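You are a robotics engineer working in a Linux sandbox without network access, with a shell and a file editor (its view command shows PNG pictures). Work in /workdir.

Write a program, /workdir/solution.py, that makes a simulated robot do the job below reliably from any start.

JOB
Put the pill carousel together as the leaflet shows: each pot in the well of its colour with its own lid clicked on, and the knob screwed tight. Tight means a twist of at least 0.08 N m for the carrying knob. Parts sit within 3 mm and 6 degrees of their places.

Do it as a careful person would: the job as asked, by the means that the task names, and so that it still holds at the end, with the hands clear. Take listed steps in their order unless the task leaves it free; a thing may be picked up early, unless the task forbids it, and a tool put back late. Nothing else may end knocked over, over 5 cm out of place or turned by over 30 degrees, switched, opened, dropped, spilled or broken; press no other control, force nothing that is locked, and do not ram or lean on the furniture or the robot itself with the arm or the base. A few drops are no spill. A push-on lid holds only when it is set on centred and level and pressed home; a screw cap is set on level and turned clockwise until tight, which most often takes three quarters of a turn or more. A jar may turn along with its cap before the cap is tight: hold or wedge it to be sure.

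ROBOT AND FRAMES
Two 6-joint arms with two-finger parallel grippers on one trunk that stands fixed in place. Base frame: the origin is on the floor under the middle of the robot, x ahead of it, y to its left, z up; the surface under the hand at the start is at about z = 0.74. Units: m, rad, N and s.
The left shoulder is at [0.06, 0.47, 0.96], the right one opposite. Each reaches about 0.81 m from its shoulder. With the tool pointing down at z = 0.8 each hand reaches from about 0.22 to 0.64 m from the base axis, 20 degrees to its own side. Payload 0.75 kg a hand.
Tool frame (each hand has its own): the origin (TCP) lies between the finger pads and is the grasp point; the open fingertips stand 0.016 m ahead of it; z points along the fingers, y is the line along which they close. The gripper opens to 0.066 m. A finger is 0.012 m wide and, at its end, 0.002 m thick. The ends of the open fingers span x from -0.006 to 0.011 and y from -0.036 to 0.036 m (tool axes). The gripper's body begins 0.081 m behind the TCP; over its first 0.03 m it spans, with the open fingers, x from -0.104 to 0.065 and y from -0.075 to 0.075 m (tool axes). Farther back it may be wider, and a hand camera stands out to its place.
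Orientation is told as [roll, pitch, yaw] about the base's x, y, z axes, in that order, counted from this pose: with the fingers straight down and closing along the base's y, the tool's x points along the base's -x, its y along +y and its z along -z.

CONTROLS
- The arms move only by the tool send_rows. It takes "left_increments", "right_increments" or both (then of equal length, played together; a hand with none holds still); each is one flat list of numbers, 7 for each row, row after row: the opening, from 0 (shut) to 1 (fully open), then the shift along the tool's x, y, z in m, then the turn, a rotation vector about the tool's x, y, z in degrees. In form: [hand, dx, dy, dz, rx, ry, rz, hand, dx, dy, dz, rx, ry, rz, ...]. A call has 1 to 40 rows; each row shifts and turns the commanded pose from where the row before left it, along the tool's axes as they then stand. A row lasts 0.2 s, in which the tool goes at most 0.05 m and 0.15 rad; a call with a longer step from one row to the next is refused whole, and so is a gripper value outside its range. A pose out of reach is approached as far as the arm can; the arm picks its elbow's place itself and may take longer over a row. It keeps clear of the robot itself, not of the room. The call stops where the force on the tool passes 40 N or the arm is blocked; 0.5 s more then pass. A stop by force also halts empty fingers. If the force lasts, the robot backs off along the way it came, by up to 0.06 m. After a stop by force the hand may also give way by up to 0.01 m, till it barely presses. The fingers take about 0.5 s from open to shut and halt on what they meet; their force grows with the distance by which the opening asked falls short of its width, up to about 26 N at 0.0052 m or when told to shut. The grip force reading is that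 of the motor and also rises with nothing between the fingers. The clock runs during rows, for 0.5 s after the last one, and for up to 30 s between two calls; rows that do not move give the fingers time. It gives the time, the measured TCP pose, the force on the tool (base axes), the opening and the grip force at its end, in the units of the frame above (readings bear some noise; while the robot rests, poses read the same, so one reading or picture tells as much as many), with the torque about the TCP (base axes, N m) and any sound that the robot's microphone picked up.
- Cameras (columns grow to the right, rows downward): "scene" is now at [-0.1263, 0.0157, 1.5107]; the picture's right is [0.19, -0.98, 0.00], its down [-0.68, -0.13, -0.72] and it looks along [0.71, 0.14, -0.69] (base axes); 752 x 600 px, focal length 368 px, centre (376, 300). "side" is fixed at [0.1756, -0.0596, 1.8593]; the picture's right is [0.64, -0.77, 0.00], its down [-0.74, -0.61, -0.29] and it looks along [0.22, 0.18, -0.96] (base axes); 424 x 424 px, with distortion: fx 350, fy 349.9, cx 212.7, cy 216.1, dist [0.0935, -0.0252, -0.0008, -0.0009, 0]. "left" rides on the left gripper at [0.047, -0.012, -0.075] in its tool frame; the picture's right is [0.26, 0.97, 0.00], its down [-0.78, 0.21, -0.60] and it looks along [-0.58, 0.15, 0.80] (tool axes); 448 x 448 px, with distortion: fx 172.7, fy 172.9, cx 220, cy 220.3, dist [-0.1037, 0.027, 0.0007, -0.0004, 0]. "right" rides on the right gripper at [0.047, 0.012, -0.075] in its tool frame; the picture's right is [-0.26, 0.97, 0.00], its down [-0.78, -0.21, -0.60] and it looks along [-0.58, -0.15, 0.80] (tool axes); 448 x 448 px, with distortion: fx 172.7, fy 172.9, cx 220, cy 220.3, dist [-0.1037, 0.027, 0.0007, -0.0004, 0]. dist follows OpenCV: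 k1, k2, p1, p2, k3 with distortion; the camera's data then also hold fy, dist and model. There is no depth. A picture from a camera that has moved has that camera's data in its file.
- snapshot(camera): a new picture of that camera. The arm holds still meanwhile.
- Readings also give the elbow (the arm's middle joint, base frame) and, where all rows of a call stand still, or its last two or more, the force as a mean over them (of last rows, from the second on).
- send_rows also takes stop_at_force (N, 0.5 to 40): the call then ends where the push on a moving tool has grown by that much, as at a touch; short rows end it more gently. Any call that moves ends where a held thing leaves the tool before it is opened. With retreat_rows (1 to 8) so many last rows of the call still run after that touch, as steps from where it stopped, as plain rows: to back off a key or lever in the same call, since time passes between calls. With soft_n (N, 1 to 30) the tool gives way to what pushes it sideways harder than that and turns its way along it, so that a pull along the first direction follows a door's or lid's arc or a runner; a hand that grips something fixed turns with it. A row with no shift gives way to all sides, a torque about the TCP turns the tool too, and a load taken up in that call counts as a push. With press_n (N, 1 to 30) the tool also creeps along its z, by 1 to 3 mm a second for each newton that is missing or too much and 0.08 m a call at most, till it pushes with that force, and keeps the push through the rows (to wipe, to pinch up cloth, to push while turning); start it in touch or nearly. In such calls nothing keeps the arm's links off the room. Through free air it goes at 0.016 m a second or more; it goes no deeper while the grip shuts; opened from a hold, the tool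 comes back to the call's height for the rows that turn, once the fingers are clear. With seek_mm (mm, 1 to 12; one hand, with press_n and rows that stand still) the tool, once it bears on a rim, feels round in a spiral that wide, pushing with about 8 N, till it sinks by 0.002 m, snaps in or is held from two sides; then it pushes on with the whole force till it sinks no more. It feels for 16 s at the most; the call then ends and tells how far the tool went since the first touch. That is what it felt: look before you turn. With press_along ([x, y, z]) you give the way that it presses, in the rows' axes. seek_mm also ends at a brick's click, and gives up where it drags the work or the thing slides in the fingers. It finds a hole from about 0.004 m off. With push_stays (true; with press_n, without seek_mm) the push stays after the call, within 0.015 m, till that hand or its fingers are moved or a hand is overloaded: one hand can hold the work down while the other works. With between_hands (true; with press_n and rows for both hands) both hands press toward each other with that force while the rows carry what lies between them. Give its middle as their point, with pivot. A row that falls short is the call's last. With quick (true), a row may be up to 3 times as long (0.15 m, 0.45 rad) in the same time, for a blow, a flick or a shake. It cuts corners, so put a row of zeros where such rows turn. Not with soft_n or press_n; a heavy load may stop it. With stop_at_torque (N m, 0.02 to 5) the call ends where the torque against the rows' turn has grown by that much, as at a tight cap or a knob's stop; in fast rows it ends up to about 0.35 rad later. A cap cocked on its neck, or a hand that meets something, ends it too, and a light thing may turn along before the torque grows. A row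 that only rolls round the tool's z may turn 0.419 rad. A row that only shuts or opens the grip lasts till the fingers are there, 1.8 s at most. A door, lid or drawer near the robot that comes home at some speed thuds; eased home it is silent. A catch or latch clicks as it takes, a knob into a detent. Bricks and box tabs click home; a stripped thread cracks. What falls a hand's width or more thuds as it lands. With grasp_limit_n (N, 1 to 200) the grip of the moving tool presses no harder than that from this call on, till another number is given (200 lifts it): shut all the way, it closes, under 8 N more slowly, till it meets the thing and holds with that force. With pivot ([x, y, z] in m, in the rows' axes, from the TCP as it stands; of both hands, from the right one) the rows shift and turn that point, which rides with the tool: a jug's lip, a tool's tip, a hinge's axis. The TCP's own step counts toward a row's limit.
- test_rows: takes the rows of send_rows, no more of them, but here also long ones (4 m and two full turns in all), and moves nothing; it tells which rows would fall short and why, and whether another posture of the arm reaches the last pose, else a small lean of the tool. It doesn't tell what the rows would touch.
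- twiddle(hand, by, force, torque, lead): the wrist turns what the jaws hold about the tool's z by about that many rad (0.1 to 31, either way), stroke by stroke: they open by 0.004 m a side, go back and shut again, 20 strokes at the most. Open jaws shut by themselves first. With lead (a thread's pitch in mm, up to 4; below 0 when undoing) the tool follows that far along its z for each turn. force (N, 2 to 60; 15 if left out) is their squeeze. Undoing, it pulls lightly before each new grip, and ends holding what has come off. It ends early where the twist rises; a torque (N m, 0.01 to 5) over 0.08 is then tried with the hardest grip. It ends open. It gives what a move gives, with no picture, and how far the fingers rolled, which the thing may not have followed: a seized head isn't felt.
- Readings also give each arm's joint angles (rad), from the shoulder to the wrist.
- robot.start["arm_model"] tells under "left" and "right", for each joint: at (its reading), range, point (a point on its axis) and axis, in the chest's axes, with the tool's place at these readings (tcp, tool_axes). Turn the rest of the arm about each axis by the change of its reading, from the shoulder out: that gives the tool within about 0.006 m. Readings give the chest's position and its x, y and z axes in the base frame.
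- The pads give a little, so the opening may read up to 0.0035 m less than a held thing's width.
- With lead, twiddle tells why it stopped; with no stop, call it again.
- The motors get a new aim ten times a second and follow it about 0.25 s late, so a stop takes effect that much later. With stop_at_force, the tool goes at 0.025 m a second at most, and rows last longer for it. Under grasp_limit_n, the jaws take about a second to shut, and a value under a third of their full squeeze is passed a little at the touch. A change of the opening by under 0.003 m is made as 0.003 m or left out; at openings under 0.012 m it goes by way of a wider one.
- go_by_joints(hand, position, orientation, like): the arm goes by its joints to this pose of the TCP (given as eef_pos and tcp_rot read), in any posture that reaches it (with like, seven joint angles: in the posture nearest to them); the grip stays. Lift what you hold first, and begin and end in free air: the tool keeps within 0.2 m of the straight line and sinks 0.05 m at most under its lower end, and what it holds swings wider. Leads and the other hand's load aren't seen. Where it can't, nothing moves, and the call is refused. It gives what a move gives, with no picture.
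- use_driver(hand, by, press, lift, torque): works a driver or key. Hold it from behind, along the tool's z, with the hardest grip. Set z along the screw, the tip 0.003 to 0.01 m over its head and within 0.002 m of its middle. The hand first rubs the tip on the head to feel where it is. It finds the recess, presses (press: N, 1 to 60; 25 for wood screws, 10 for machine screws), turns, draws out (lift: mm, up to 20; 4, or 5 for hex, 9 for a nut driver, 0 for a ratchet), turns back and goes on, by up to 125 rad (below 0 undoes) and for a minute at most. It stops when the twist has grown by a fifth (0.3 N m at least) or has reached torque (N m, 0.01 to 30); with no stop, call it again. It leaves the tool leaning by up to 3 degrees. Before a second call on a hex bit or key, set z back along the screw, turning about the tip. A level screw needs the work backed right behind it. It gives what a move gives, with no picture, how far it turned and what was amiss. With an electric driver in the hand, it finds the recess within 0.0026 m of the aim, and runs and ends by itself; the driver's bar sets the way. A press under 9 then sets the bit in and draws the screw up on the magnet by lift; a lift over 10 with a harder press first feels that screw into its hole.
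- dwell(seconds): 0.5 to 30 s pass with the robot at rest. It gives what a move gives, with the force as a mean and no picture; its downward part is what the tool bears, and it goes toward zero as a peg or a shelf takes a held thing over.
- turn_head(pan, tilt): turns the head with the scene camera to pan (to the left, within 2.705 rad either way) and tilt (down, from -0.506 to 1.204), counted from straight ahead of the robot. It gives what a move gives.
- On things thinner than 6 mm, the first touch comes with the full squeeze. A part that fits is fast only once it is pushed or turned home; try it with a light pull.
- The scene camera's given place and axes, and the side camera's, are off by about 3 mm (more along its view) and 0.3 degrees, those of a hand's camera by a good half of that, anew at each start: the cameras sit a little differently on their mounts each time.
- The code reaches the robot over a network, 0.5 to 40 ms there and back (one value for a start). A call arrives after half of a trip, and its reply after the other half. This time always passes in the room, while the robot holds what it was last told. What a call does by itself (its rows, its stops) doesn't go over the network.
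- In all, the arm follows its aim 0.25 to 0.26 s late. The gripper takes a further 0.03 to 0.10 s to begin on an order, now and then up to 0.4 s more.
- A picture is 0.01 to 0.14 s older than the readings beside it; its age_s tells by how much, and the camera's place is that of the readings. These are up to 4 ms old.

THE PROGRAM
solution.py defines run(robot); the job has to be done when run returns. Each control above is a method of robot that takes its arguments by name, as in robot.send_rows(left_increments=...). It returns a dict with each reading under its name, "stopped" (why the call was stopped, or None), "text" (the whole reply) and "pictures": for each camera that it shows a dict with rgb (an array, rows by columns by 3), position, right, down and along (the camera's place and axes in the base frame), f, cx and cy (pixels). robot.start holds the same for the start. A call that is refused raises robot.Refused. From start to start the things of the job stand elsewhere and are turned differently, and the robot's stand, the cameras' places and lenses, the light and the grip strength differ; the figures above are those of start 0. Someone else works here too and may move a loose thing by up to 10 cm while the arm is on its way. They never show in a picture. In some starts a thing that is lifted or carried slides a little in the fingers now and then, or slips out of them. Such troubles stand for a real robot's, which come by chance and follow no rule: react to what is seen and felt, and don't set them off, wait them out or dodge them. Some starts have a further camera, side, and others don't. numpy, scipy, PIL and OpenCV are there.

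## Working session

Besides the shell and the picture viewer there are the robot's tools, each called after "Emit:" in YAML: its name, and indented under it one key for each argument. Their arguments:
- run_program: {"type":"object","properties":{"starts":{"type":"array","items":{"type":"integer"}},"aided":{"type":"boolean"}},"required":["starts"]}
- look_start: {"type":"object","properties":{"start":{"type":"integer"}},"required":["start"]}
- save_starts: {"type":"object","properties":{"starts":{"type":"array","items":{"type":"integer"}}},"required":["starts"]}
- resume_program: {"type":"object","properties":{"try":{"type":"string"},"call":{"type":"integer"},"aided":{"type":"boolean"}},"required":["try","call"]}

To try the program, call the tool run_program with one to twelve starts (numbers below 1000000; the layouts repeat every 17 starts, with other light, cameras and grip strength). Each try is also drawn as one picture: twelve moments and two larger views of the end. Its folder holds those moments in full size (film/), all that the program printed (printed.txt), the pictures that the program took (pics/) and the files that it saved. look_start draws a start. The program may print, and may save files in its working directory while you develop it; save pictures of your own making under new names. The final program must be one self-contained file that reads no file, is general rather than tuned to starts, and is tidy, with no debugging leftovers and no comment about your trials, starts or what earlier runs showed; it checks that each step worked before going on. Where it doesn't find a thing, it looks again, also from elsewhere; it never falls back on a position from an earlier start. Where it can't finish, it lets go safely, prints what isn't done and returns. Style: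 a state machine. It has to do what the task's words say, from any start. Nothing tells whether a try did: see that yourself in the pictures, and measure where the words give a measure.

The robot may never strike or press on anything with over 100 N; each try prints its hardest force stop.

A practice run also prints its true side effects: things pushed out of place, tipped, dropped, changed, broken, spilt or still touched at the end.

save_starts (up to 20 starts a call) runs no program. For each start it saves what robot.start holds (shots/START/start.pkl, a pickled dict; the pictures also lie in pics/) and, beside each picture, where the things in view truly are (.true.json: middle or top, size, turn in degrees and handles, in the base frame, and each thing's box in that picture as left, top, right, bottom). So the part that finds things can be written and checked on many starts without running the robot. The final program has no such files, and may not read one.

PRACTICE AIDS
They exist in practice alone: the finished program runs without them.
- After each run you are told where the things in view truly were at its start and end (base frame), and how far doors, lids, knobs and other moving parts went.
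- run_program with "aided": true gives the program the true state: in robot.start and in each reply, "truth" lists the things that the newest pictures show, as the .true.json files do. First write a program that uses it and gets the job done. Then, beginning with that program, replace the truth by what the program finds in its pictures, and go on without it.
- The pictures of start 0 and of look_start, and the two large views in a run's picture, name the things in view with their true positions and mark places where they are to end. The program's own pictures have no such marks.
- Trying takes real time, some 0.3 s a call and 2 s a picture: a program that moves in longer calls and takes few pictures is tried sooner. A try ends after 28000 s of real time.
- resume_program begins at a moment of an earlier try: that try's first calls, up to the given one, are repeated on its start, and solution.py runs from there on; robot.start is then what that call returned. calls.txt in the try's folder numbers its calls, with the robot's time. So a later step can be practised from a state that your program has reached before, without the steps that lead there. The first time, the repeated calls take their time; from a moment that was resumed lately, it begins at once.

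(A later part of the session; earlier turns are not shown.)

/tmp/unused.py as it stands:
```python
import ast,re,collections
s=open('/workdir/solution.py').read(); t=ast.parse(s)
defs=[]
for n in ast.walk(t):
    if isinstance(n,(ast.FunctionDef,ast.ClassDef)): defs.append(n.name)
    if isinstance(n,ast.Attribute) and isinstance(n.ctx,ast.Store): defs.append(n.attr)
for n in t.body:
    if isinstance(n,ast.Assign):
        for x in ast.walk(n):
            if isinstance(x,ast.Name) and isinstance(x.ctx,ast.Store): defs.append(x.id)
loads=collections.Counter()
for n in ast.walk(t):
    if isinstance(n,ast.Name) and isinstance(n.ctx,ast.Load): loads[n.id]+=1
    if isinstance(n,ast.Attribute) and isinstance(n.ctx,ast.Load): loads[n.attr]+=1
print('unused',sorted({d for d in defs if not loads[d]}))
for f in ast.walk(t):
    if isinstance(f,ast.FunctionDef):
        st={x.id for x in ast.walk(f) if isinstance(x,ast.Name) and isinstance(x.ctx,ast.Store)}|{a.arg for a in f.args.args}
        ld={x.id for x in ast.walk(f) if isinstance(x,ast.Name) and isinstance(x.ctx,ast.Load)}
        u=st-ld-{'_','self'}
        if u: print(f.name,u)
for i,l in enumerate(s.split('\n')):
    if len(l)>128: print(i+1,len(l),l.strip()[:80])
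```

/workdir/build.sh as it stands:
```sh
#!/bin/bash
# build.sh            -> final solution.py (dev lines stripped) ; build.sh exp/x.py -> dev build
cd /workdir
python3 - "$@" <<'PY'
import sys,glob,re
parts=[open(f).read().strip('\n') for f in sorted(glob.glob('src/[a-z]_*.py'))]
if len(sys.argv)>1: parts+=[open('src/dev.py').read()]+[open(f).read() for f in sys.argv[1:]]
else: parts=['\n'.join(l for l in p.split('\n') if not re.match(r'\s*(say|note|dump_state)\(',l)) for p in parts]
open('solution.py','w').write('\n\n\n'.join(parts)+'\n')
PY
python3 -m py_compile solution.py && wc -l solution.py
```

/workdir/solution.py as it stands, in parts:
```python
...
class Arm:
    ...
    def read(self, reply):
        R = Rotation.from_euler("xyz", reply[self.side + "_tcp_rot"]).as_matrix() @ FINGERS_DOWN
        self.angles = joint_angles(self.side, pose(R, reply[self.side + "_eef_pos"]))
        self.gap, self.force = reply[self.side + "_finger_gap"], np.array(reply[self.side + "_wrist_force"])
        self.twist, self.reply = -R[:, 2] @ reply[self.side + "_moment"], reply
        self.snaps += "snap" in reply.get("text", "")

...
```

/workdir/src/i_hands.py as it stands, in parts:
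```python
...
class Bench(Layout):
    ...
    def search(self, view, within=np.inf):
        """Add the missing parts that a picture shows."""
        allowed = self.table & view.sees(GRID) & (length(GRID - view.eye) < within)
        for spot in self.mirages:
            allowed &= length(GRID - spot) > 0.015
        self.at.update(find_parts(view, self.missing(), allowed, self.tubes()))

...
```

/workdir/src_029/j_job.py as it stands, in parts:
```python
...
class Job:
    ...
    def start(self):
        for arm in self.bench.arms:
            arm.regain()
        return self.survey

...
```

```bash
cd /workdir && grep -H "seated" runs/032*/dev.txt | python3 -c "
import sys,re,numpy as np
r=[]
for l in sys.stdin:
    m=re.search(r'start(\d+).*seated (.*?) q (\S+) \[(.*?)\] home (\S+)',l); r.append((float(m[5]),float(m[3]),m[1],m[2],m[4]))
r.sort(); print(len(r)); [print(x) for x in r[:10]]
"; grep -H "locate" runs/032*/dev.txt | python3 -c "
import sys,re
r=[]
for l in sys.stdin:
    m=re.search(r'start(\d+).*locate (.*?) q (\S+) (.*)',l); r.append((float(m[3]),m[1],m[2],m[4]))
r.sort(); [print(x) for x in r[:10]]
"; grep -c "SLID" runs/032*/dev.txt | tr '\n' ' '; grep -B8 -A32 "held thing left" runs/032_start765005/dev.txt | cut -c1-210 | head -70; grep -hE "thud|crack" runs/032*/dev.txt | cut -c1-200 | head
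```

```text
204
(0.63, 0.67, '2016', 'purple pot', '-0.56  0.89 -1.    2.34 10.92  0.  ')
(0.69, 0.76, '510016', 'knob', '  1.     0.9    1.83  12.5  -26.06   0.  ')
(0.7, 0.72, '2009', 'purple pot', ' 0.64  1.06 -0.28 -0.99 -6.9  -0.  ')
(0.7, 0.76, '765005', 'green pot', ' 0.37  0.55 -0.16 -2.62 -2.98 -0.  ')
(0.72, 0.78, '2006', 'knob', ' -0.08  -0.19   1.37  10.84 -27.66  -0.01')
(0.74, 0.71, '2033', 'green pot', '-0.61 -0.6  -0.08 -5.22  1.39 -0.  ')
(0.74, 0.79, '765005', 'pink pot', '-1.62  1.7  -2.04 38.97 -4.25  0.01')
(0.74, 0.82, '2006', 'orange pot', '  1.69  -1.07  -2.63 -23.51 -33.39   0.03')
(0.76, 0.72, '340010', 'pink pot', ' -3.86  -7.95   8.14  -6.43 -13.82   0.  ')
(0.76, 0.8, '2006', 'blue pot', ' -0.89   0.35   0.96  -8.1  -10.75  -0.  ')
(0.0, '2006', 'orange pot', '[0. 0. 0. 0. 0. 0.] z 0.7400')
(0.0, '2042', 'yellow pot', '[0. 0. 0. 0. 0. 0.] z 0.7400')
(0.0, '935007', 'ring', '[0. 0. 0. 0. 0. 0.] z 0.7400')
(0.1, '2009', 'ring', '[ -6.74 -12.26   0.04   0.02   0.01  -0.  ] z 0.7400')
(0.6, '2016', 'foot', '[ 0.23 -0.8   1.1   0.82 -0.84 -3.37] z 0.7409')
(0.62, '2016', 'foot', '[-0.54 -2.89  0.8   0.57 -0.5   9.7 ] z 0.7401')
(0.62, '4', 'foot', '[-0.75  0.49  1.35 -0.82  2.13 -7.55] z 0.7397')
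(0.63, '510016', 'foot', '[  0.07  -0.71   1.84   0.32  -0.8  -18.16] z 0.7412')
(0.64, '510016', 'foot', '[ 0.76 -0.88  1.09 -0.91 -0.19 -0.83] z 0.7413')
(0.65, '2016', 'foot', '[-0.47 -0.81  0.27  0.49 -1.33 13.66] z 0.7400')
runs/032_start2006/dev.txt:2 runs/032_start2009/dev.txt:1 runs/032_start2016/dev.txt:0 runs/032_start2022/dev.txt:1 runs/032_start2033/dev.txt:0 runs/032_start2042/dev.txt:0 runs/032_start340004/dev.txt:0 runs/032_start340010/dev.txt:0 runs/032_start4/dev.txt:0 runs/032_start510016/dev.txt:1 runs/032_start765005/dev.txt:0 runs/032_start935007/dev.txt:1 [132.1] locate foot q 0.82 [-0.03 -0.03  1.07 -0.21 -0.79  0.  ] z 0.7408
[132.1] tip q 0.74 [0.6  0.59 0.01]
[132.1] === plan ring
[132.1] STATE 72 ring
[132.1] === pick turntable
[132.1] stance left lean 0.2 cost 0.1
[137.2] locate turntable q 0.91 [-0.55  0.36  0.1  -1.47 -0.51 19.05] z 0.7401
[143.1] grasp miss [ 1.06 -0.41  2.49 -1.07 -4.48 -1.12]
[146.3]    >> send_rows stopped in row 4 (left hand): the held thing left the tool; the commanded pose is now the measured one ['stopped in row 4 (left hand): the held thing left the tool; the commanded pose is
[147.0] !! Setback the left arm: stopped in row 4 (left hand): the held thing left the tool; the commanded pose is now the measured one
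[147.0] === recover turntable
[150.9] === survey turntable
[155.3] carousel from the head 0.72 [ 0.65 -0.74 -0.    0.   -0.    0.  ]
[155.3]   new place foot [ 0.65 -0.74 -0.    0.   -0.    0.  ]
[155.3] === plan turntable
[155.3] STATE 88 turntable
[155.3] === measure_foot turntable
[161.9] locate foot q 0.89 [-0.39  0.34 -0.04  0.2  -0.47 -0.  ] z 0.7408
[161.9] tip q 0.91 [-0.09  0.61 -0.  ]
[161.9] === plan turntable
[161.9] STATE 90 turntable
[161.9] === pick turntable
[161.9] stance left lean 0.2 cost 0.1
[166.7] locate turntable q 0.91 [ 0.11  1.58  0.18 -0.69 -0.78 -4.31] z 0.7402
[168.8] grasp miss [ 0.48  0.71  1.07 -0.95 -1.63  7.17]
[171.4] in hand turntable q 0.84 [-0.5   0.06 -0.09] slid q 0.84 [-0.49  0.05 -0.12 -0.   -0.    2.49] T[0.558, 0.419, 0.771]/0/-62.0
[171.4] === fit turntable
[171.4] carousel from the head 0.72 [ 0.42 -0.34 -0.    0.   -0.    0.  ]
[177.4] in hand turntable q 0.78 [ 0. -0.  0.] slid q 0.78 [ 0.04 -0.04 -0.05 -0.    0.    0.49] T[0.405, 0.122, 0.899]/0/-101.0
[182.7] hover [-1.73  0.19  1.55]
[184.2] down [ 0.46  0.66 -8.68] [ 2.4 -1.3  2.6]
[184.2] === lower turntable
[187.4] released above seat 0.012452761489451979 [-0.13  0.17 -0.14 -0.95 -3.4   3.91] [ 0.5 -1.3  2.1]
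[187.4] === release turntable
[191.0] === check turntable
[191.0] locate foot q 0.84 [ 1.53 -0.28 -0.82 -0.07 -0.27 -0.71] z 0.7400
[191.0] seated turntable q 0.85 [-0.02 -0.   -0.04  0.72 -1.77  0.  ] home 0.83 T[0.407, 0.122, 0.778]/0/-102.0 T[0.407, 0.122, 0.778]/0/-102.0
[191.0] === plan turntable
[191.0] STATE 109 turntable
[191.0] === dial green pot
[194.3] locate foot q 0.84 [ 0.07  0.05 -0.11 -0.86 -1.54  0.84] z 0.7399
[198.8] grasp miss [-0.    1.09 -0.96  4.93  5.66 -2.9 ]
```

```bash
cd /workdir && ./build.sh && python3 /tmp/unused.py; cp solution.py sol_033.py; rm -rf src_033; cp -r src src_033; diff sol_030.py solution.py; grep -nE "say\(|note\(|truth|pickle|open\(|dump_state" solution.py; awk 'length>125' solution.py | wc -l; python3 -c "import ast;ast.parse(open('solution.py').read())"
```

```text
1757 solution.py
unused []
174a175,176
> # In glare: the channel that a paint fills first, and the paints that it may then look like.
> WASHED = {"orange": (0, ["yellow"]), "pink": (0, ["purple", "grey"]), "purple": (2, ["pink"]), "blue": (2, ["teal"])}
205c207
<         self.cast, self.table_light, self.share = np.zeros(2), 4.4, {}
---
>         self.cast, self.table_light, self.share, self.washed = np.zeros(2), 4.4, {}, {}
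222c224,225
<         tint, weights = tints(self.rgb, self.cast), {}
---
>         glare = np.clip((self.rgb - 232) / 16, 0, 1)
>         tint, weights = tints(self.rgb, self.cast) * (1 - glare.min(-1, keepdims=True)), {}
231a235,236
>         self.washed = {paint: self.share[paint] + 0.65 * glare[..., channel] * sum(self.share[look] for look in looks)
>                        for paint, (channel, looks) in WASHED.items()}
262c267
<             out[paints == paint] = sample(self.share[paint], px[paints == paint])
---
>             out[paints == paint] = sample(self.washed.get(paint, self.share[paint]), px[paints == paint])
1252c1257
<         """Whether the picture shows a part at its place on the carousel."""
---
>         """Whether the picture shows a part at its place on the carousel, or perched just above it."""
1254,1255c1259,1262
<         found = fit(view, T, shape(name, loose=False), rest, tilt=0.02, slide=0.002, rise=0.003, search=6)
<         return found.quality > 0.5 and length(found.T[:3, 3] - T[:3, 3]) < 0.011
---
>         home = fit(view, T, shape(name, loose=False), rest, tilt=0.003, slide=0.0005, rise=0.0003)
>         perched = fit(view, T, shape(name, loose=False), rest, tilt=0.02, slide=0.002, rise=0.003, search=6)
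>         off = perched.T[:3, 3] - T[:3, 3]
>         return home.quality > 0.5 or perched.quality > 0.5 and length(off) < 0.011 and off[2] > -0.002
2
```

Emit:
run_program:
  starts: [612000,612001,612002,612003,612004,612005,612006,612007,612008,612009,612010,612011]

```text
start 612000: the program ran to its end; ended at 953 s after 566 calls; force stops 0; side effects: none; picture: runs/033_start612000/film.png
truly, at the start (base frame, m): carousel foot middle [0.572, 0.169, 0.806], turned -93.0 degrees; glide ring middle [0.313, 0.178, 0.744], turned -175.0 degrees; carousel turntable middle [0.529, 0.464, 0.754], turned 25.0 degrees; red pill pot middle [0.611, 0.034, 0.757], turned -143.0 degrees; orange pill pot middle [0.636, -0.197, 0.757], turned 158.0 degrees; yellow pill pot middle [0.548, -0.336, 0.757], turned 40.0 degrees; green pill pot middle [0.467, -0.173, 0.757], turned 159.0 degrees; blue pill pot middle [0.55, -0.103, 0.757], turned -104.0 degrees; purple pill pot middle [0.504, -0.267, 0.757], turned 89.0 degrees; pink pill pot middle [0.388, -0.155, 0.757], turned -149.0 degrees; long column middle [0.419, 0.118, 0.76], turned -154.0 degrees; dose dish middle [0.301, 0.355, 0.747], turned 174.0 degrees; short column middle [0.362, 0.442, 0.746], turned -116.0 degrees; red pot lid middle [0.296, -0.177, 0.746], turned -99.0 degrees; orange pot lid middle [0.431, 0.206, 0.746], turned 116.0 degrees; yellow pot lid middle [0.471, -0.072, 0.746], turned -162.0 degrees
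truly, at the end (base frame, m): carousel foot middle [0.426, 0.095, 0.805], turned -112.0 degrees; glide ring middle [0.426, 0.095, 0.76], turned -173.0 degrees; carousel turntable middle [0.426, 0.096, 0.778], turned -171.0 degrees; red pill pot middle [0.415, 0.161, 0.786], turned 161.0 degrees; orange pill pot middle [0.47, 0.144, 0.786], turned 5.0 degrees; yellow pill pot middle [0.492, 0.092, 0.786], turned -166.0 degrees; green pill pot middle [0.464, 0.041, 0.786], turned -105.0 degrees; blue pill pot middle [0.407, 0.032, 0.786], turned -63.0 degrees; purple pill pot middle [0.364, 0.071, 0.786], turned 89.0 degrees; pink pill pot middle [0.368, 0.128, 0.786], turned 142.0 degrees; long column middle [0.425, 0.096, 0.812], turned -154.0 degrees; dose dish middle [0.425, 0.095, 0.839], turned 151.0 degrees; short column middle [0.426, 0.095, 0.852], turned -156.0 degrees; red pot lid middle [0.415, 0.161, 0.801], turned 97.0 degrees; orange pot lid middle [0.47, 0.144, 0.801], turned -4.0 degrees; yellow pot lid middle [0.492, 0.092, 0.801], turned -29.0 degrees
The carousel is put together: every lid clicked, and the knob took 0.48 N m.

start 612001: the program ran to its end; ended at 849 s after 500 calls; force stops 0; side effects: none; picture: runs/033_start612001/film.png
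truly, at the start (base frame, m): carousel foot middle [0.531, 0.031, 0.806], turned 19.0 degrees; glide ring middle [0.319, 0.056, 0.744], turned 123.0 degrees; carousel turntable middle [0.518, 0.302, 0.754], turned 19.0 degrees; red pill pot middle [0.55, -0.172, 0.757], turned -87.0 degrees; orange pill pot middle [0.622, -0.188, 0.757], turned 5.0 degrees; yellow pill pot middle [0.333, -0.421, 0.757], turned 102.0 degrees; green pill pot middle [0.343, -0.06, 0.757], turned 58.0 degrees; blue pill pot middle [0.652, -0.331, 0.757], turned -30.0 degrees; purple pill pot middle [0.573, -0.373, 0.757], turned -67.0 degrees; pink pill pot middle [0.489, -0.239, 0.757], turned 47.0 degrees; long column middle [0.344, 0.145, 0.76], turned -91.0 degrees; dose dish middle [0.298, 0.228, 0.747], turned -86.0 degrees; short column middle [0.331, 0.412, 0.746], turned -78.0 degrees; red pot lid middle [0.309, -0.283, 0.746], turned -82.0 degrees; orange pot lid middle [0.411, -0.272, 0.746], turned -65.0 degrees; yellow pot lid middle [0.325, -0.161, 0.746], turned 67.0 degrees
truly, at the end (base frame, m): carousel foot middle [0.456, 0.08, 0.805], turned 18.0 degrees; glide ring middle [0.457, 0.08, 0.76], turned 103.0 degrees; carousel turntable middle [0.456, 0.08, 0.778], turned -172.0 degrees; red pill pot middle [0.447, 0.146, 0.786], turned 160.0 degrees; orange pill pot middle [0.502, 0.128, 0.786], turned -135.0 degrees; yellow pill pot middle [0.522, 0.074, 0.786], turned -53.0 degrees; green pill pot middle [0.494, 0.025, 0.786], turned -113.0 degrees; blue pill pot middle [0.436, 0.017, 0.786], turned 36.0 degrees; purple pill pot middle [0.394, 0.057, 0.786], turned -60.0 degrees; pink pill pot middle [0.399, 0.114, 0.786], turned -8.0 degrees; long column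 middle [0.456, 0.08, 0.812], turned -93.0 degrees; dose dish middle [0.456, 0.08, 0.839], turned -84.0 degrees; short column middle [0.456, 0.08, 0.852], turned -109.0 degrees; red pot lid middle [0.447, 0.146, 0.801], turned 123.0 degrees; orange pot lid middle [0.502, 0.128, 0.801], turned 99.0 degrees; yellow pot lid middle [0.522, 0.074, 0.801], turned -133.0 degrees
The carousel is put together: every lid clicked, and the knob took 0.28 N m.

start 612002: the program ran to its end; ended at 886 s after 529 calls; force stops 0; side effects: none; picture: runs/033_start612002/film.png
truly, at the start (base frame, m): carousel foot middle [0.512, -0.037, 0.806], turned 180.0 degrees; glide ring middle [0.42, 0.099, 0.744], turned 5.0 degrees; carousel turntable middle [0.532, 0.261, 0.754], turned -91.0 degrees; red pill pot middle [0.491, -0.222, 0.757], turned -14.0 degrees; orange pill pot middle [0.664, -0.186, 0.757], turned 102.0 degrees; yellow pill pot middle [0.661, -0.397, 0.757], turned -132.0 degrees; green pill pot middle [0.455, -0.512, 0.757], turned -145.0 degrees; blue pill pot middle [0.611, -0.464, 0.757], turned 88.0 degrees; purple pill pot middle [0.357, -0.431, 0.757], turned 145.0 degrees; pink pill pot middle [0.56, -0.165, 0.757], turned 17.0 degrees; long column middle [0.548, 0.081, 0.76], turned 151.0 degrees; dose dish middle [0.343, 0.239, 0.747], turned -108.0 degrees; short column middle [0.467, 0.415, 0.746], turned 80.0 degrees; red pot lid middle [0.31, -0.251, 0.746], turned -67.0 degrees; orange pot lid middle [0.644, -0.285, 0.746], turned 27.0 degrees; yellow pot lid middle [0.381, -0.097, 0.746], turned 5.0 degrees
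truly, at the end (base frame, m): carousel foot middle [0.416, 0.056, 0.805], turned -169.0 degrees; glide ring middle [0.417, 0.057, 0.76], turned -28.0 degrees; carousel turntable middle [0.417, 0.057, 0.778], turned -170.0 degrees; red pill pot middle [0.406, 0.123, 0.786], turned -131.0 degrees; orange pill pot middle [0.46, 0.107, 0.786], turned -32.0 degrees; yellow pill pot middle [0.482, 0.053, 0.786], turned 34.0 degrees; green pill pot middle [0.455, 0.003, 0.786], turned -10.0 degrees; blue pill pot middle [0.398, -0.007, 0.786], turned 159.0 degrees; purple pill pot middle [0.355, 0.032, 0.786], turned 154.0 degrees; pink pill pot middle [0.359, 0.09, 0.786], turned -43.0 degrees; long column middle [0.416, 0.056, 0.812], turned -168.0 degrees; dose dish middle [0.416, 0.056, 0.839], turned -118.0 degrees; short column middle [0.416, 0.056, 0.852], turned 38.0 degrees; red pot lid middle [0.406, 0.123, 0.801], turned 146.0 degrees; orange pot lid middle [0.46, 0.107, 0.801], turned -112.0 degrees; yellow pot lid middle [0.482, 0.053, 0.801], turned 108.0 degrees
The carousel is put together: every lid clicked, and the knob took 0.48 N m.

start 612003: the program ran to its end; ended at 986 s after 594 calls; force stops 0; side effects: none; picture: runs/033_start612003/film.png
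truly, at the start (base frame, m): carousel foot middle [0.491, -0.095, 0.806], turned -91.0 degrees; glide ring middle [0.36, 0.035, 0.744], turned 176.0 degrees; carousel turntable middle [0.543, 0.2, 0.754], turned 113.0 degrees; red pill pot middle [0.631, -0.09, 0.757], turned -173.0 degrees; orange pill pot middle [0.443, -0.361, 0.757], turned 173.0 degrees; yellow pill pot middle [0.402, -0.29, 0.757], turned -83.0 degrees; green pill pot middle [0.523, -0.403, 0.757], turned 100.0 degrees; blue pill pot middle [0.521, -0.219, 0.757], turned 17.0 degrees; purple pill pot middle [0.599, -0.228, 0.757], turned -98.0 degrees; pink pill pot middle [0.482, -0.541, 0.757], turned -94.0 degrees; long column middle [0.362, -0.093, 0.76], turned -67.0 degrees; dose dish middle [0.368, 0.124, 0.747], turned -90.0 degrees; short column middle [0.279, 0.34, 0.746], turned 12.0 degrees; red pot lid middle [0.371, -0.544, 0.746], turned -172.0 degrees; orange pot lid middle [0.404, -0.438, 0.746], turned -172.0 degrees; yellow pot lid middle [0.289, -0.188, 0.746], turned 104.0 degrees
truly, at the end (base frame, m): carousel foot middle [0.373, 0.044, 0.805], turned -87.0 degrees; glide ring middle [0.373, 0.044, 0.76], turned 148.0 degrees; carousel turntable middle [0.373, 0.044, 0.778], turned 179.0 degrees; red pill pot middle [0.373, 0.11, 0.786], turned 67.0 degrees; orange pill pot middle [0.426, 0.085, 0.786], turned 5.0 degrees; yellow pill pot middle [0.438, 0.028, 0.786], turned 61.0 degrees; green pill pot middle [0.4, -0.016, 0.786], turned -150.0 degrees; blue pill pot middle [0.343, -0.015, 0.786], turned 53.0 degrees; purple pill pot middle [0.308, 0.031, 0.786], turned -120.0 degrees; pink pill pot middle [0.322, 0.087, 0.786], turned -123.0 degrees; dose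 dish middle [0.372, 0.044, 0.839], turned -109.0 degrees; short column middle [0.372, 0.044, 0.852], turned -21.0 degrees; red pot lid middle [0.373, 0.11, 0.801], turned 137.0 degrees; orange pot lid middle [0.426, 0.085, 0.801], turned 12.0 degrees; yellow pot lid middle [0.438, 0.028, 0.801], turned -170.0 degrees; green pot lid middle [0.4, -0.016, 0.801], turned -50.0 degrees
The carousel is put together: every lid clicked, and the knob took 0.30 N m.

start 612004: the program ran to its end; ended at 822 s after 505 calls; force stops 0; side effects: none; picture: runs/033_start612004/film.png
truly, at the start (base frame, m): carousel foot middle [0.436, 0.04, 0.806], turned -97.0 degrees; glide ring middle [0.575, -0.016, 0.744], turned -162.0 degrees; carousel turntable middle [0.494, 0.267, 0.754], turned -177.0 degrees; red pill pot middle [0.492, -0.22, 0.757], turned -5.0 degrees; orange pill pot middle [0.443, -0.13, 0.757], turned 34.0 degrees; yellow pill pot middle [0.651, -0.251, 0.757], turned -89.0 degrees; green pill pot middle [0.365, -0.524, 0.757], turned 67.0 degrees; blue pill pot middle [0.541, -0.344, 0.757], turned -102.0 degrees; purple pill pot middle [0.373, -0.228, 0.757], turned -93.0 degrees; pink pill pot middle [0.543, -0.101, 0.757], turned 86.0 degrees; long column middle [0.231, 0.078, 0.76], turned -40.0 degrees; dose dish middle [0.259, 0.195, 0.747], turned -21.0 degrees; short column middle [0.322, 0.303, 0.746], turned 108.0 degrees; red pot lid middle [0.268, -0.362, 0.746], turned 33.0 degrees; orange pot lid middle [0.363, -0.152, 0.746], turned 80.0 degrees; yellow pot lid middle [0.423, -0.317, 0.746], turned -166.0 degrees
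truly, at the end (base frame, m): carousel foot middle [0.432, 0.046, 0.805], turned -96.0 degrees; glide ring middle [0.432, 0.045, 0.76], turned 156.0 degrees; carousel turntable middle [0.432, 0.046, 0.778], turned -173.0 degrees; red pill pot middle [0.424, 0.112, 0.786], turned -117.0 degrees; orange pill pot middle [0.479, 0.093, 0.786], turned -144.0 degrees; yellow pill pot middle [0.498, 0.039, 0.786], turned 68.0 degrees; green pill pot middle [0.468, -0.01, 0.786], turned -159.0 degrees; blue pill pot middle [0.411, -0.017, 0.786], turned -46.0 degrees; purple pill pot middle [0.37, 0.024, 0.786], turned -112.0 degrees; pink pill pot middle [0.376, 0.081, 0.786], turned 20.0 degrees; long column middle [0.432, 0.045, 0.812], turned 49.0 degrees; dose dish middle [0.432, 0.046, 0.839], turned -32.0 degrees; short column middle [0.432, 0.045, 0.852], turned 94.0 degrees; red pot lid middle [0.424, 0.112, 0.801], turned -147.0 degrees; orange pot lid middle [0.479, 0.093, 0.801], turned -128.0 degrees; yellow pot lid middle [0.498, 0.039, 0.801], turned 21.0 degrees
The carousel is put together: every lid clicked, and the knob took 0.33 N m.

start 612005: the program ran to its end; ended at 1013 s after 598 calls; force stops 0; side effects: none; picture: runs/033_start612005/film.png
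truly, at the start (base frame, m): carousel foot middle [0.483, 0.183, 0.806], turned -97.0 degrees; glide ring middle [0.35, 0.296, 0.744], turned -87.0 degrees; carousel turntable middle [0.556, 0.421, 0.754], turned -64.0 degrees; red pill pot middle [0.699, -0.105, 0.757], turned 23.0 degrees; orange pill pot middle [0.523, 0.034, 0.757], turned -94.0 degrees; yellow pill pot middle [0.598, -0.163, 0.757], turned -60.0 degrees; green pill pot middle [0.495, -0.236, 0.757], turned -13.0 degrees; blue pill pot middle [0.681, -0.245, 0.757], turned -64.0 degrees; purple pill pot middle [0.523, -0.044, 0.757], turned 94.0 degrees; pink pill pot middle [0.646, 0.184, 0.757], turned 75.0 degrees; long column middle [0.352, 0.071, 0.76], turned -94.0 degrees; dose dish middle [0.352, 0.376, 0.747], turned -5.0 degrees; short column middle [0.285, 0.369, 0.746], turned -9.0 degrees; red pot lid middle [0.34, -0.152, 0.746], turned -94.0 degrees; orange pot lid middle [0.589, -0.064, 0.746], turned 9.0 degrees; yellow pot lid middle [0.453, -0.152, 0.746], turned -33.0 degrees
truly, at the end (base frame, m): carousel foot middle [0.384, 0.128, 0.805], turned -125.0 degrees; glide ring middle [0.384, 0.128, 0.76], turned -113.0 degrees; carousel turntable middle [0.384, 0.128, 0.778], turned 175.0 degrees; red pill pot middle [0.389, 0.194, 0.786], turned -85.0 degrees; orange pill pot middle [0.439, 0.165, 0.786], turned 165.0 degrees; yellow pill pot middle [0.447, 0.107, 0.786], turned 78.0 degrees; green pill pot middle [0.408, 0.066, 0.786], turned 70.0 degrees; blue pill pot middle [0.35, 0.071, 0.786], turned -23.0 degrees; purple pill pot middle [0.318, 0.119, 0.786], turned 65.0 degrees; pink pill pot middle [0.335, 0.173, 0.786], turned 58.0 degrees; long column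 middle [0.384, 0.128, 0.812], turned -94.0 degrees; dose dish middle [0.384, 0.128, 0.839], turned -48.0 degrees; short column middle [0.384, 0.127, 0.852], turned -48.0 degrees; red pot lid middle [0.389, 0.194, 0.801], turned 88.0 degrees; orange pot lid middle [0.439, 0.165, 0.801], turned -175.0 degrees; yellow pot lid middle [0.447, 0.107, 0.801], turned 127.0 degrees
Setback: the yellow lid is not where it was
The carousel is put together: every lid clicked, and the knob took 0.27 N m.

start 612006: the program ran to its end; ended at 985 s after 599 calls; force stops 0; side effects: none; picture: runs/033_start612006/film.png
truly, at the start (base frame, m): carousel foot middle [0.507, 0.134, 0.806], turned 89.0 degrees; glide ring middle [0.345, 0.146, 0.744], turned -81.0 degrees; carousel turntable middle [0.505, 0.364, 0.754], turned 11.0 degrees; red pill pot middle [0.563, -0.014, 0.757], turned 155.0 degrees; orange pill pot middle [0.635, -0.132, 0.757], turned 170.0 degrees; yellow pill pot middle [0.533, -0.252, 0.757], turned 51.0 degrees; green pill pot middle [0.617, -0.27, 0.757], turned 40.0 degrees; blue pill pot middle [0.455, -0.427, 0.757], turned -105.0 degrees; purple pill pot middle [0.311, -0.185, 0.757], turned 123.0 degrees; pink pill pot middle [0.563, -0.177, 0.757], turned -16.0 degrees; long column middle [0.328, 0.058, 0.76], turned -18.0 degrees; dose dish middle [0.305, 0.253, 0.747], turned -126.0 degrees; short column middle [0.299, 0.375, 0.746], turned 100.0 degrees; red pot lid middle [0.621, -0.411, 0.746], turned -21.0 degrees; orange pot lid middle [0.328, -0.294, 0.746], turned -177.0 degrees; yellow pot lid middle [0.397, -0.002, 0.746], turned -116.0 degrees
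truly, at the end (base frame, m): carousel foot middle [0.468, 0.103, 0.805], turned 85.0 degrees; glide ring middle [0.468, 0.103, 0.76], turned -82.0 degrees; carousel turntable middle [0.468, 0.103, 0.778], turned -173.0 degrees; red pill pot middle [0.459, 0.169, 0.786], turned 19.0 degrees; orange pill pot middle [0.514, 0.151, 0.786], turned 8.0 degrees; yellow pill pot middle [0.534, 0.097, 0.786], turned -157.0 degrees; green pill pot middle [0.504, 0.048, 0.786], turned 158.0 degrees; blue pill pot middle [0.446, 0.04, 0.786], turned -50.0 degrees; purple pill pot middle [0.405, 0.081, 0.786], turned 70.0 degrees; pink pill pot middle [0.411, 0.138, 0.786], turned -80.0 degrees; long column middle [0.467, 0.103, 0.812], turned -10.0 degrees; dose dish middle [0.467, 0.103, 0.839], turned -125.0 degrees; short column middle [0.467, 0.103, 0.852], turned 79.0 degrees; red pot lid middle [0.459, 0.169, 0.801], turned -110.0 degrees; orange pot lid middle [0.514, 0.151, 0.801], turned 41.0 degrees; yellow pot lid middle [0.534, 0.097, 0.801], turned 4.0 degrees
The carousel is put together: every lid clicked, and the knob took 0.26 N m.

start 612007: the program ran to its end; ended at 855 s after 529 calls; force stops 0; side effects: none; picture: runs/033_start612007/film.png
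truly, at the start (base frame, m): carousel foot middle [0.44, 0.035, 0.806], turned -179.0 degrees; glide ring middle [0.471, 0.205, 0.744], turned -146.0 degrees; carousel turntable middle [0.432, 0.373, 0.754], turned -1.0 degrees; red pill pot middle [0.597, -0.011, 0.757], turned -84.0 degrees; orange pill pot middle [0.471, -0.104, 0.757], turned -57.0 degrees; yellow pill pot middle [0.393, -0.492, 0.757], turned 3.0 degrees; green pill pot middle [0.398, -0.231, 0.757], turned 101.0 degrees; blue pill pot middle [0.42, -0.397, 0.757], turned -175.0 degrees; purple pill pot middle [0.415, -0.328, 0.757], turned -92.0 degrees; pink pill pot middle [0.569, -0.085, 0.757], turned -54.0 degrees; long column middle [0.302, -0.071, 0.76], turned 148.0 degrees; dose dish middle [0.576, 0.163, 0.747], turned 62.0 degrees; short column middle [0.295, 0.345, 0.746], turned -162.0 degrees; red pot lid middle [0.262, -0.297, 0.746], turned 180.0 degrees; orange pot lid middle [0.386, -0.114, 0.746], turned -100.0 degrees; yellow pot lid middle [0.26, 0.162, 0.746], turned 12.0 degrees
truly, at the end (base frame, m): carousel foot middle [0.432, 0.051, 0.805], turned -178.0 degrees; glide ring middle [0.432, 0.052, 0.76], turned -177.0 degrees; carousel turntable middle [0.431, 0.051, 0.778], turned -174.0 degrees; red pill pot middle [0.424, 0.118, 0.786], turned 152.0 degrees; orange pill pot middle [0.478, 0.098, 0.786], turned 111.0 degrees; yellow pill pot middle [0.497, 0.043, 0.786], turned -179.0 degrees; green pill pot middle [0.467, -0.005, 0.786], turned -166.0 degrees; blue pill pot middle [0.409, -0.011, 0.786], turned -118.0 degrees; purple pill pot middle [0.369, 0.031, 0.786], turned -135.0 degrees; pink pill pot middle [0.375, 0.087, 0.786], turned -138.0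 degrees; long column middle [0.431, 0.051, 0.812], turned 167.0 degrees; dose dish middle [0.431, 0.051, 0.839], turned 45.0 degrees; short column middle [0.431, 0.051, 0.852], turned -180.0 degrees; red pot lid middle [0.424, 0.118, 0.801], turned -3.0 degrees; orange pot lid middle [0.478, 0.098, 0.801], turned 59.0 degrees; yellow pot lid middle [0.497, 0.043, 0.801], turned -56.0 degrees
The carousel is put together: every lid clicked, and the knob took 0.26 N m.

start 612008: the program ran to its end; ended at 984 s after 584 calls; force stops 0; side effects: none; picture: runs/033_start612008/film.png
truly, at the start (base frame, m): carousel foot middle [0.54, -0.03, 0.806], turned -90.0 degrees; glide ring middle [0.398, 0.124, 0.744], turned -26.0 degrees; carousel turntable middle [0.563, 0.319, 0.754], turned 23.0 degrees; red pill pot middle [0.547, 0.137, 0.757], turned 161.0 degrees; orange pill pot middle [0.435, -0.526, 0.757], turned -175.0 degrees; yellow pill pot middle [0.595, -0.343, 0.757], turned -95.0 degrees; green pill pot middle [0.513, -0.35, 0.757], turned -77.0 degrees; blue pill pot middle [0.661, -0.094, 0.757], turned 96.0 degrees; purple pill pot middle [0.712, -0.354, 0.757], turned 22.0 degrees; pink pill pot middle [0.679, -0.275, 0.757], turned 113.0 degrees; long column middle [0.408, 0.002, 0.76], turned -109.0 degrees; dose dish middle [0.362, 0.211, 0.747], turned 177.0 degrees; short column middle [0.404, 0.341, 0.746], turned -12.0 degrees; red pot lid middle [0.723, -0.433, 0.746], turned -136.0 degrees; orange pot lid middle [0.471, -0.453, 0.746], turned -177.0 degrees; yellow pot lid middle [0.391, -0.247, 0.746], turned -86.0 degrees
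truly, at the end (base frame, m): carousel foot middle [0.433, 0.076, 0.805], turned -79.0 degrees; glide ring middle [0.433, 0.076, 0.76], turned -35.0 degrees; carousel turntable middle [0.433, 0.076, 0.778], turned -169.0 degrees; red pill pot middle [0.42, 0.141, 0.786], turned 66.0 degrees; orange pill pot middle [0.476, 0.127, 0.786], turned 70.0 degrees; yellow pill pot middle [0.499, 0.074, 0.786], turned 72.0 degrees; green pill pot middle [0.474, 0.023, 0.786], turned 39.0 degrees; blue pill pot middle [0.417, 0.012, 0.786], turned 162.0 degrees; purple pill pot middle [0.372, 0.05, 0.786], turned 35.0 degrees; pink pill pot middle [0.375, 0.107, 0.786], turned 69.0 degrees; long column middle [0.433, 0.076, 0.812], turned -122.0 degrees; dose dish middle [0.433, 0.076, 0.839], turned 170.0 degrees; short column middle [0.433, 0.076, 0.852], turned -50.0 degrees; red pot lid middle [0.42, 0.141, 0.801], turned 143.0 degrees; orange pot lid middle [0.476, 0.127, 0.801], turned 18.0 degrees; yellow pot lid middle [0.499, 0.074, 0.801], turned 25.0 degrees
The carousel is put together: every lid clicked, and the knob took 0.38 N m.

start 612009: the program ran to its end; ended at 931 s after 574 calls; force stops 0; side effects: none; picture: runs/033_start612009/film.png
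truly, at the start (base frame, m): carousel foot middle [0.487, 0.08, 0.806], turned 180.0 degrees; glide ring middle [0.332, 0.089, 0.744], turned 49.0 degrees; carousel turntable middle [0.522, 0.376, 0.754], turned -117.0 degrees; red pill pot middle [0.336, -0.146, 0.757], turned 145.0 degrees; orange pill pot middle [0.545, -0.055, 0.757], turned 95.0 degrees; yellow pill pot middle [0.571, -0.149, 0.757], turned -53.0 degrees; green pill pot middle [0.315, -0.443, 0.757], turned 167.0 degrees; blue pill pot middle [0.65, -0.373, 0.757], turned -30.0 degrees; purple pill pot middle [0.578, -0.369, 0.757], turned -89.0 degrees; pink pill pot middle [0.424, -0.118, 0.757], turned 43.0 degrees; long column middle [0.302, 0.212, 0.76], turned 58.0 degrees; dose dish middle [0.319, 0.321, 0.747], turned 65.0 degrees; short column middle [0.29, 0.39, 0.746], turned 73.0 degrees; red pot lid middle [0.463, -0.45, 0.746], turned 131.0 degrees; orange pot lid middle [0.5, -0.171, 0.746], turned -96.0 degrees; yellow pot lid middle [0.3, -0.05, 0.746], turned -19.0 degrees
truly, at the end (base frame, m): carousel foot middle [0.451, 0.08, 0.805], turned 177.0 degrees; glide ring middle [0.451, 0.081, 0.76], turned 25.0 degrees; carousel turntable middle [0.451, 0.081, 0.778], turned -172.0 degrees; red pill pot middle [0.442, 0.146, 0.786], turned 21.0 degrees; orange pill pot middle [0.497, 0.128, 0.786], turned -74.0 degrees; yellow pill pot middle [0.518, 0.075, 0.786], turned 93.0 degrees; green pill pot middle [0.488, 0.025, 0.786], turned -44.0 degrees; blue pill pot middle [0.431, 0.018, 0.786], turned 35.0 degrees; purple pill pot middle [0.389, 0.058, 0.786], turned -80.0 degrees; pink pill pot middle [0.394, 0.115, 0.786], turned -30.0 degrees; long column middle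 [0.45, 0.081, 0.812], turned 62.0 degrees; dose dish middle [0.45, 0.081, 0.839], turned 50.0 degrees; short column middle [0.451, 0.08, 0.852], turned 47.0 degrees; red pot lid middle [0.442, 0.146, 0.801], turned 81.0 degrees; orange pot lid middle [0.497, 0.128, 0.801], turned 97.0 degrees; yellow pot lid middle [0.518, 0.075, 0.801], turned -140.0 degrees
Setback: the orange pot is not where it was
The carousel is put together: every lid clicked, and the knob took 0.32 N m.

start 612010: the program ran to its end; ended at 1104 s after 673 calls; force stops 0; side effects: none; picture: runs/033_start612010/film.png
truly, at the start (base frame, m): carousel foot middle [0.477, 0.137, 0.806], turned 178.0 degrees; glide ring middle [0.294, 0.105, 0.744], turned 11.0 degrees; carousel turntable middle [0.436, 0.376, 0.754], turned -4.0 degrees; red pill pot middle [0.507, -0.01, 0.757], turned 90.0 degrees; orange pill pot middle [0.46, -0.347, 0.757], turned 42.0 degrees; yellow pill pot middle [0.361, -0.268, 0.757], turned 168.0 degrees; green pill pot middle [0.355, -0.343, 0.757], turned -95.0 degrees; blue pill pot middle [0.554, -0.107, 0.757], turned -179.0 degrees; purple pill pot middle [0.62, -0.346, 0.757], turned -115.0 degrees; pink pill pot middle [0.443, -0.155, 0.757], turned -122.0 degrees; long column middle [0.292, 0.231, 0.76], turned 4.0 degrees; dose dish middle [0.28, 0.371, 0.747], turned -108.0 degrees; short column middle [0.365, 0.143, 0.746], turned 1.0 degrees; red pot lid middle [0.249, -0.431, 0.746], turned -111.0 degrees; orange pot lid middle [0.561, -0.253, 0.746], turned -137.0 degrees; yellow pot lid middle [0.256, -0.067, 0.746], turned -56.0 degrees
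truly, at the end (base frame, m): carousel foot middle [0.46, 0.117, 0.805], turned 166.0 degrees; glide ring middle [0.46, 0.118, 0.76], turned 17.0 degrees; carousel turntable middle [0.46, 0.117, 0.778], turned 178.0 degrees; red pill pot middle [0.462, 0.184, 0.786], turned -83.0 degrees; orange pill pot middle [0.513, 0.157, 0.786], turned -155.0 degrees; yellow pill pot middle [0.524, 0.1, 0.786], turned -24.0 degrees; green pill pot middle [0.487, 0.056, 0.786], turned -38.0 degrees; blue pill pot middle [0.43, 0.059, 0.786], turned -145.0 degrees; purple pill pot middle [0.395, 0.106, 0.786], turned -113.0 degrees; pink pill pot middle [0.409, 0.161, 0.786], turned 141.0 degrees; long column middle [0.461, 0.117, 0.812], turned -2.0 degrees; dose dish middle [0.46, 0.117, 0.839], turned -134.0 degrees; short column middle [0.46, 0.117, 0.852], turned -29.0 degrees; red pot lid middle [0.462, 0.184, 0.801], turned 96.0 degrees; orange pot lid middle [0.513, 0.157, 0.801], turned 55.0 degrees; yellow pot lid middle [0.524, 0.1, 0.801], turned -3.0 degrees
The carousel is put together: every lid clicked, and the knob took 0.37 N m.

start 612011: the program ran to its end; ended at 912 s after 533 calls; force stops 0; side effects: none; picture: runs/033_start612011/film.png
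truly, at the start (base frame, m): carousel foot middle [0.504, -0.039, 0.806], turned -90.0 degrees; glide ring middle [0.358, 0.028, 0.744], turned -154.0 degrees; carousel turntable middle [0.538, 0.222, 0.754], turned -58.0 degrees; red pill pot middle [0.638, -0.321, 0.757], turned 75.0 degrees; orange pill pot middle [0.397, -0.199, 0.757], turned 105.0 degrees; yellow pill pot middle [0.623, -0.118, 0.757], turned -87.0 degrees; green pill pot middle [0.557, -0.316, 0.757], turned -176.0 degrees; blue pill pot middle [0.523, -0.183, 0.757], turned -87.0 degrees; purple pill pot middle [0.491, -0.259, 0.757], turned 69.0 degrees; pink pill pot middle [0.575, -0.434, 0.757], turned -143.0 degrees; long column middle [0.31, 0.359, 0.76], turned 41.0 degrees; dose dish middle [0.344, 0.171, 0.747], turned -59.0 degrees; short column middle [0.494, 0.444, 0.746], turned -14.0 degrees; red pot lid middle [0.287, -0.457, 0.746], turned 4.0 degrees; orange pot lid middle [0.543, -0.543, 0.746], turned 140.0 degrees; yellow pot lid middle [0.66, -0.247, 0.746], turned -24.0 degrees
truly, at the end (base frame, m): carousel foot middle [0.405, 0.058, 0.805], turned -80.0 degrees; glide ring middle [0.406, 0.059, 0.76], turned -170.0 degrees; carousel turntable middle [0.405, 0.059, 0.778], turned -173.0 degrees; red pill pot middle [0.397, 0.125, 0.786], turned -26.0 degrees; orange pill pot middle [0.452, 0.106, 0.786], turned -68.0 degrees; yellow pill pot middle [0.471, 0.051, 0.786], turned 75.0 degrees; green pill pot middle [0.442, 0.003, 0.786], turned -73.0 degrees; blue pill pot middle [0.384, -0.004, 0.786], turned -47.0 degrees; purple pill pot middle [0.343, 0.037, 0.786], turned 55.0 degrees; pink pill pot middle [0.35, 0.094, 0.786], turned 174.0 degrees;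 long column middle [0.405, 0.059, 0.812], turned 15.0 degrees; dose dish middle [0.405, 0.059, 0.839], turned -56.0 degrees; short column middle [0.405, 0.059, 0.852], turned -60.0 degrees; red pot lid middle [0.397, 0.125, 0.801], turned -111.0 degrees; orange pot lid middle [0.452, 0.106, 0.801], turned 31.0 degrees; yellow pot lid middle [0.471, 0.051, 0.801], turned 140.0 degrees
The carousel is put together: every lid clicked, and the knob took 0.50 N m.
```

```bash
cd /workdir && cat > t67.py <<'E'
import glob,sys,cv2,numpy as np
t=[]
for d in sorted(glob.glob(f'runs/{sys.argv[1]}_start*')):
    p=[f for f in sorted(glob.glob(d+'/pics/*.png')) if f.endswith(('left.png','right.png'))][-1]
    im=cv2.resize(cv2.imread(p)[0:260,95:355],None,fx=1.5,fy=1.5,interpolation=cv2.INTER_CUBIC)
    im=np.uint8(255*(im/255.)**.8); cv2.putText(im,d.split('start')[1],(5,20),0,.6,(255,255,255),2); t.append(im)
t+=[0*t[0]]*(-len(t)%4)
cv2.imwrite('/tmp/end.png',np.vstack([np.hstack(t[i:i+4]) for i in range(0,len(t),4)]))
E
python3 t67.py 033
```

```text
(no output)
```

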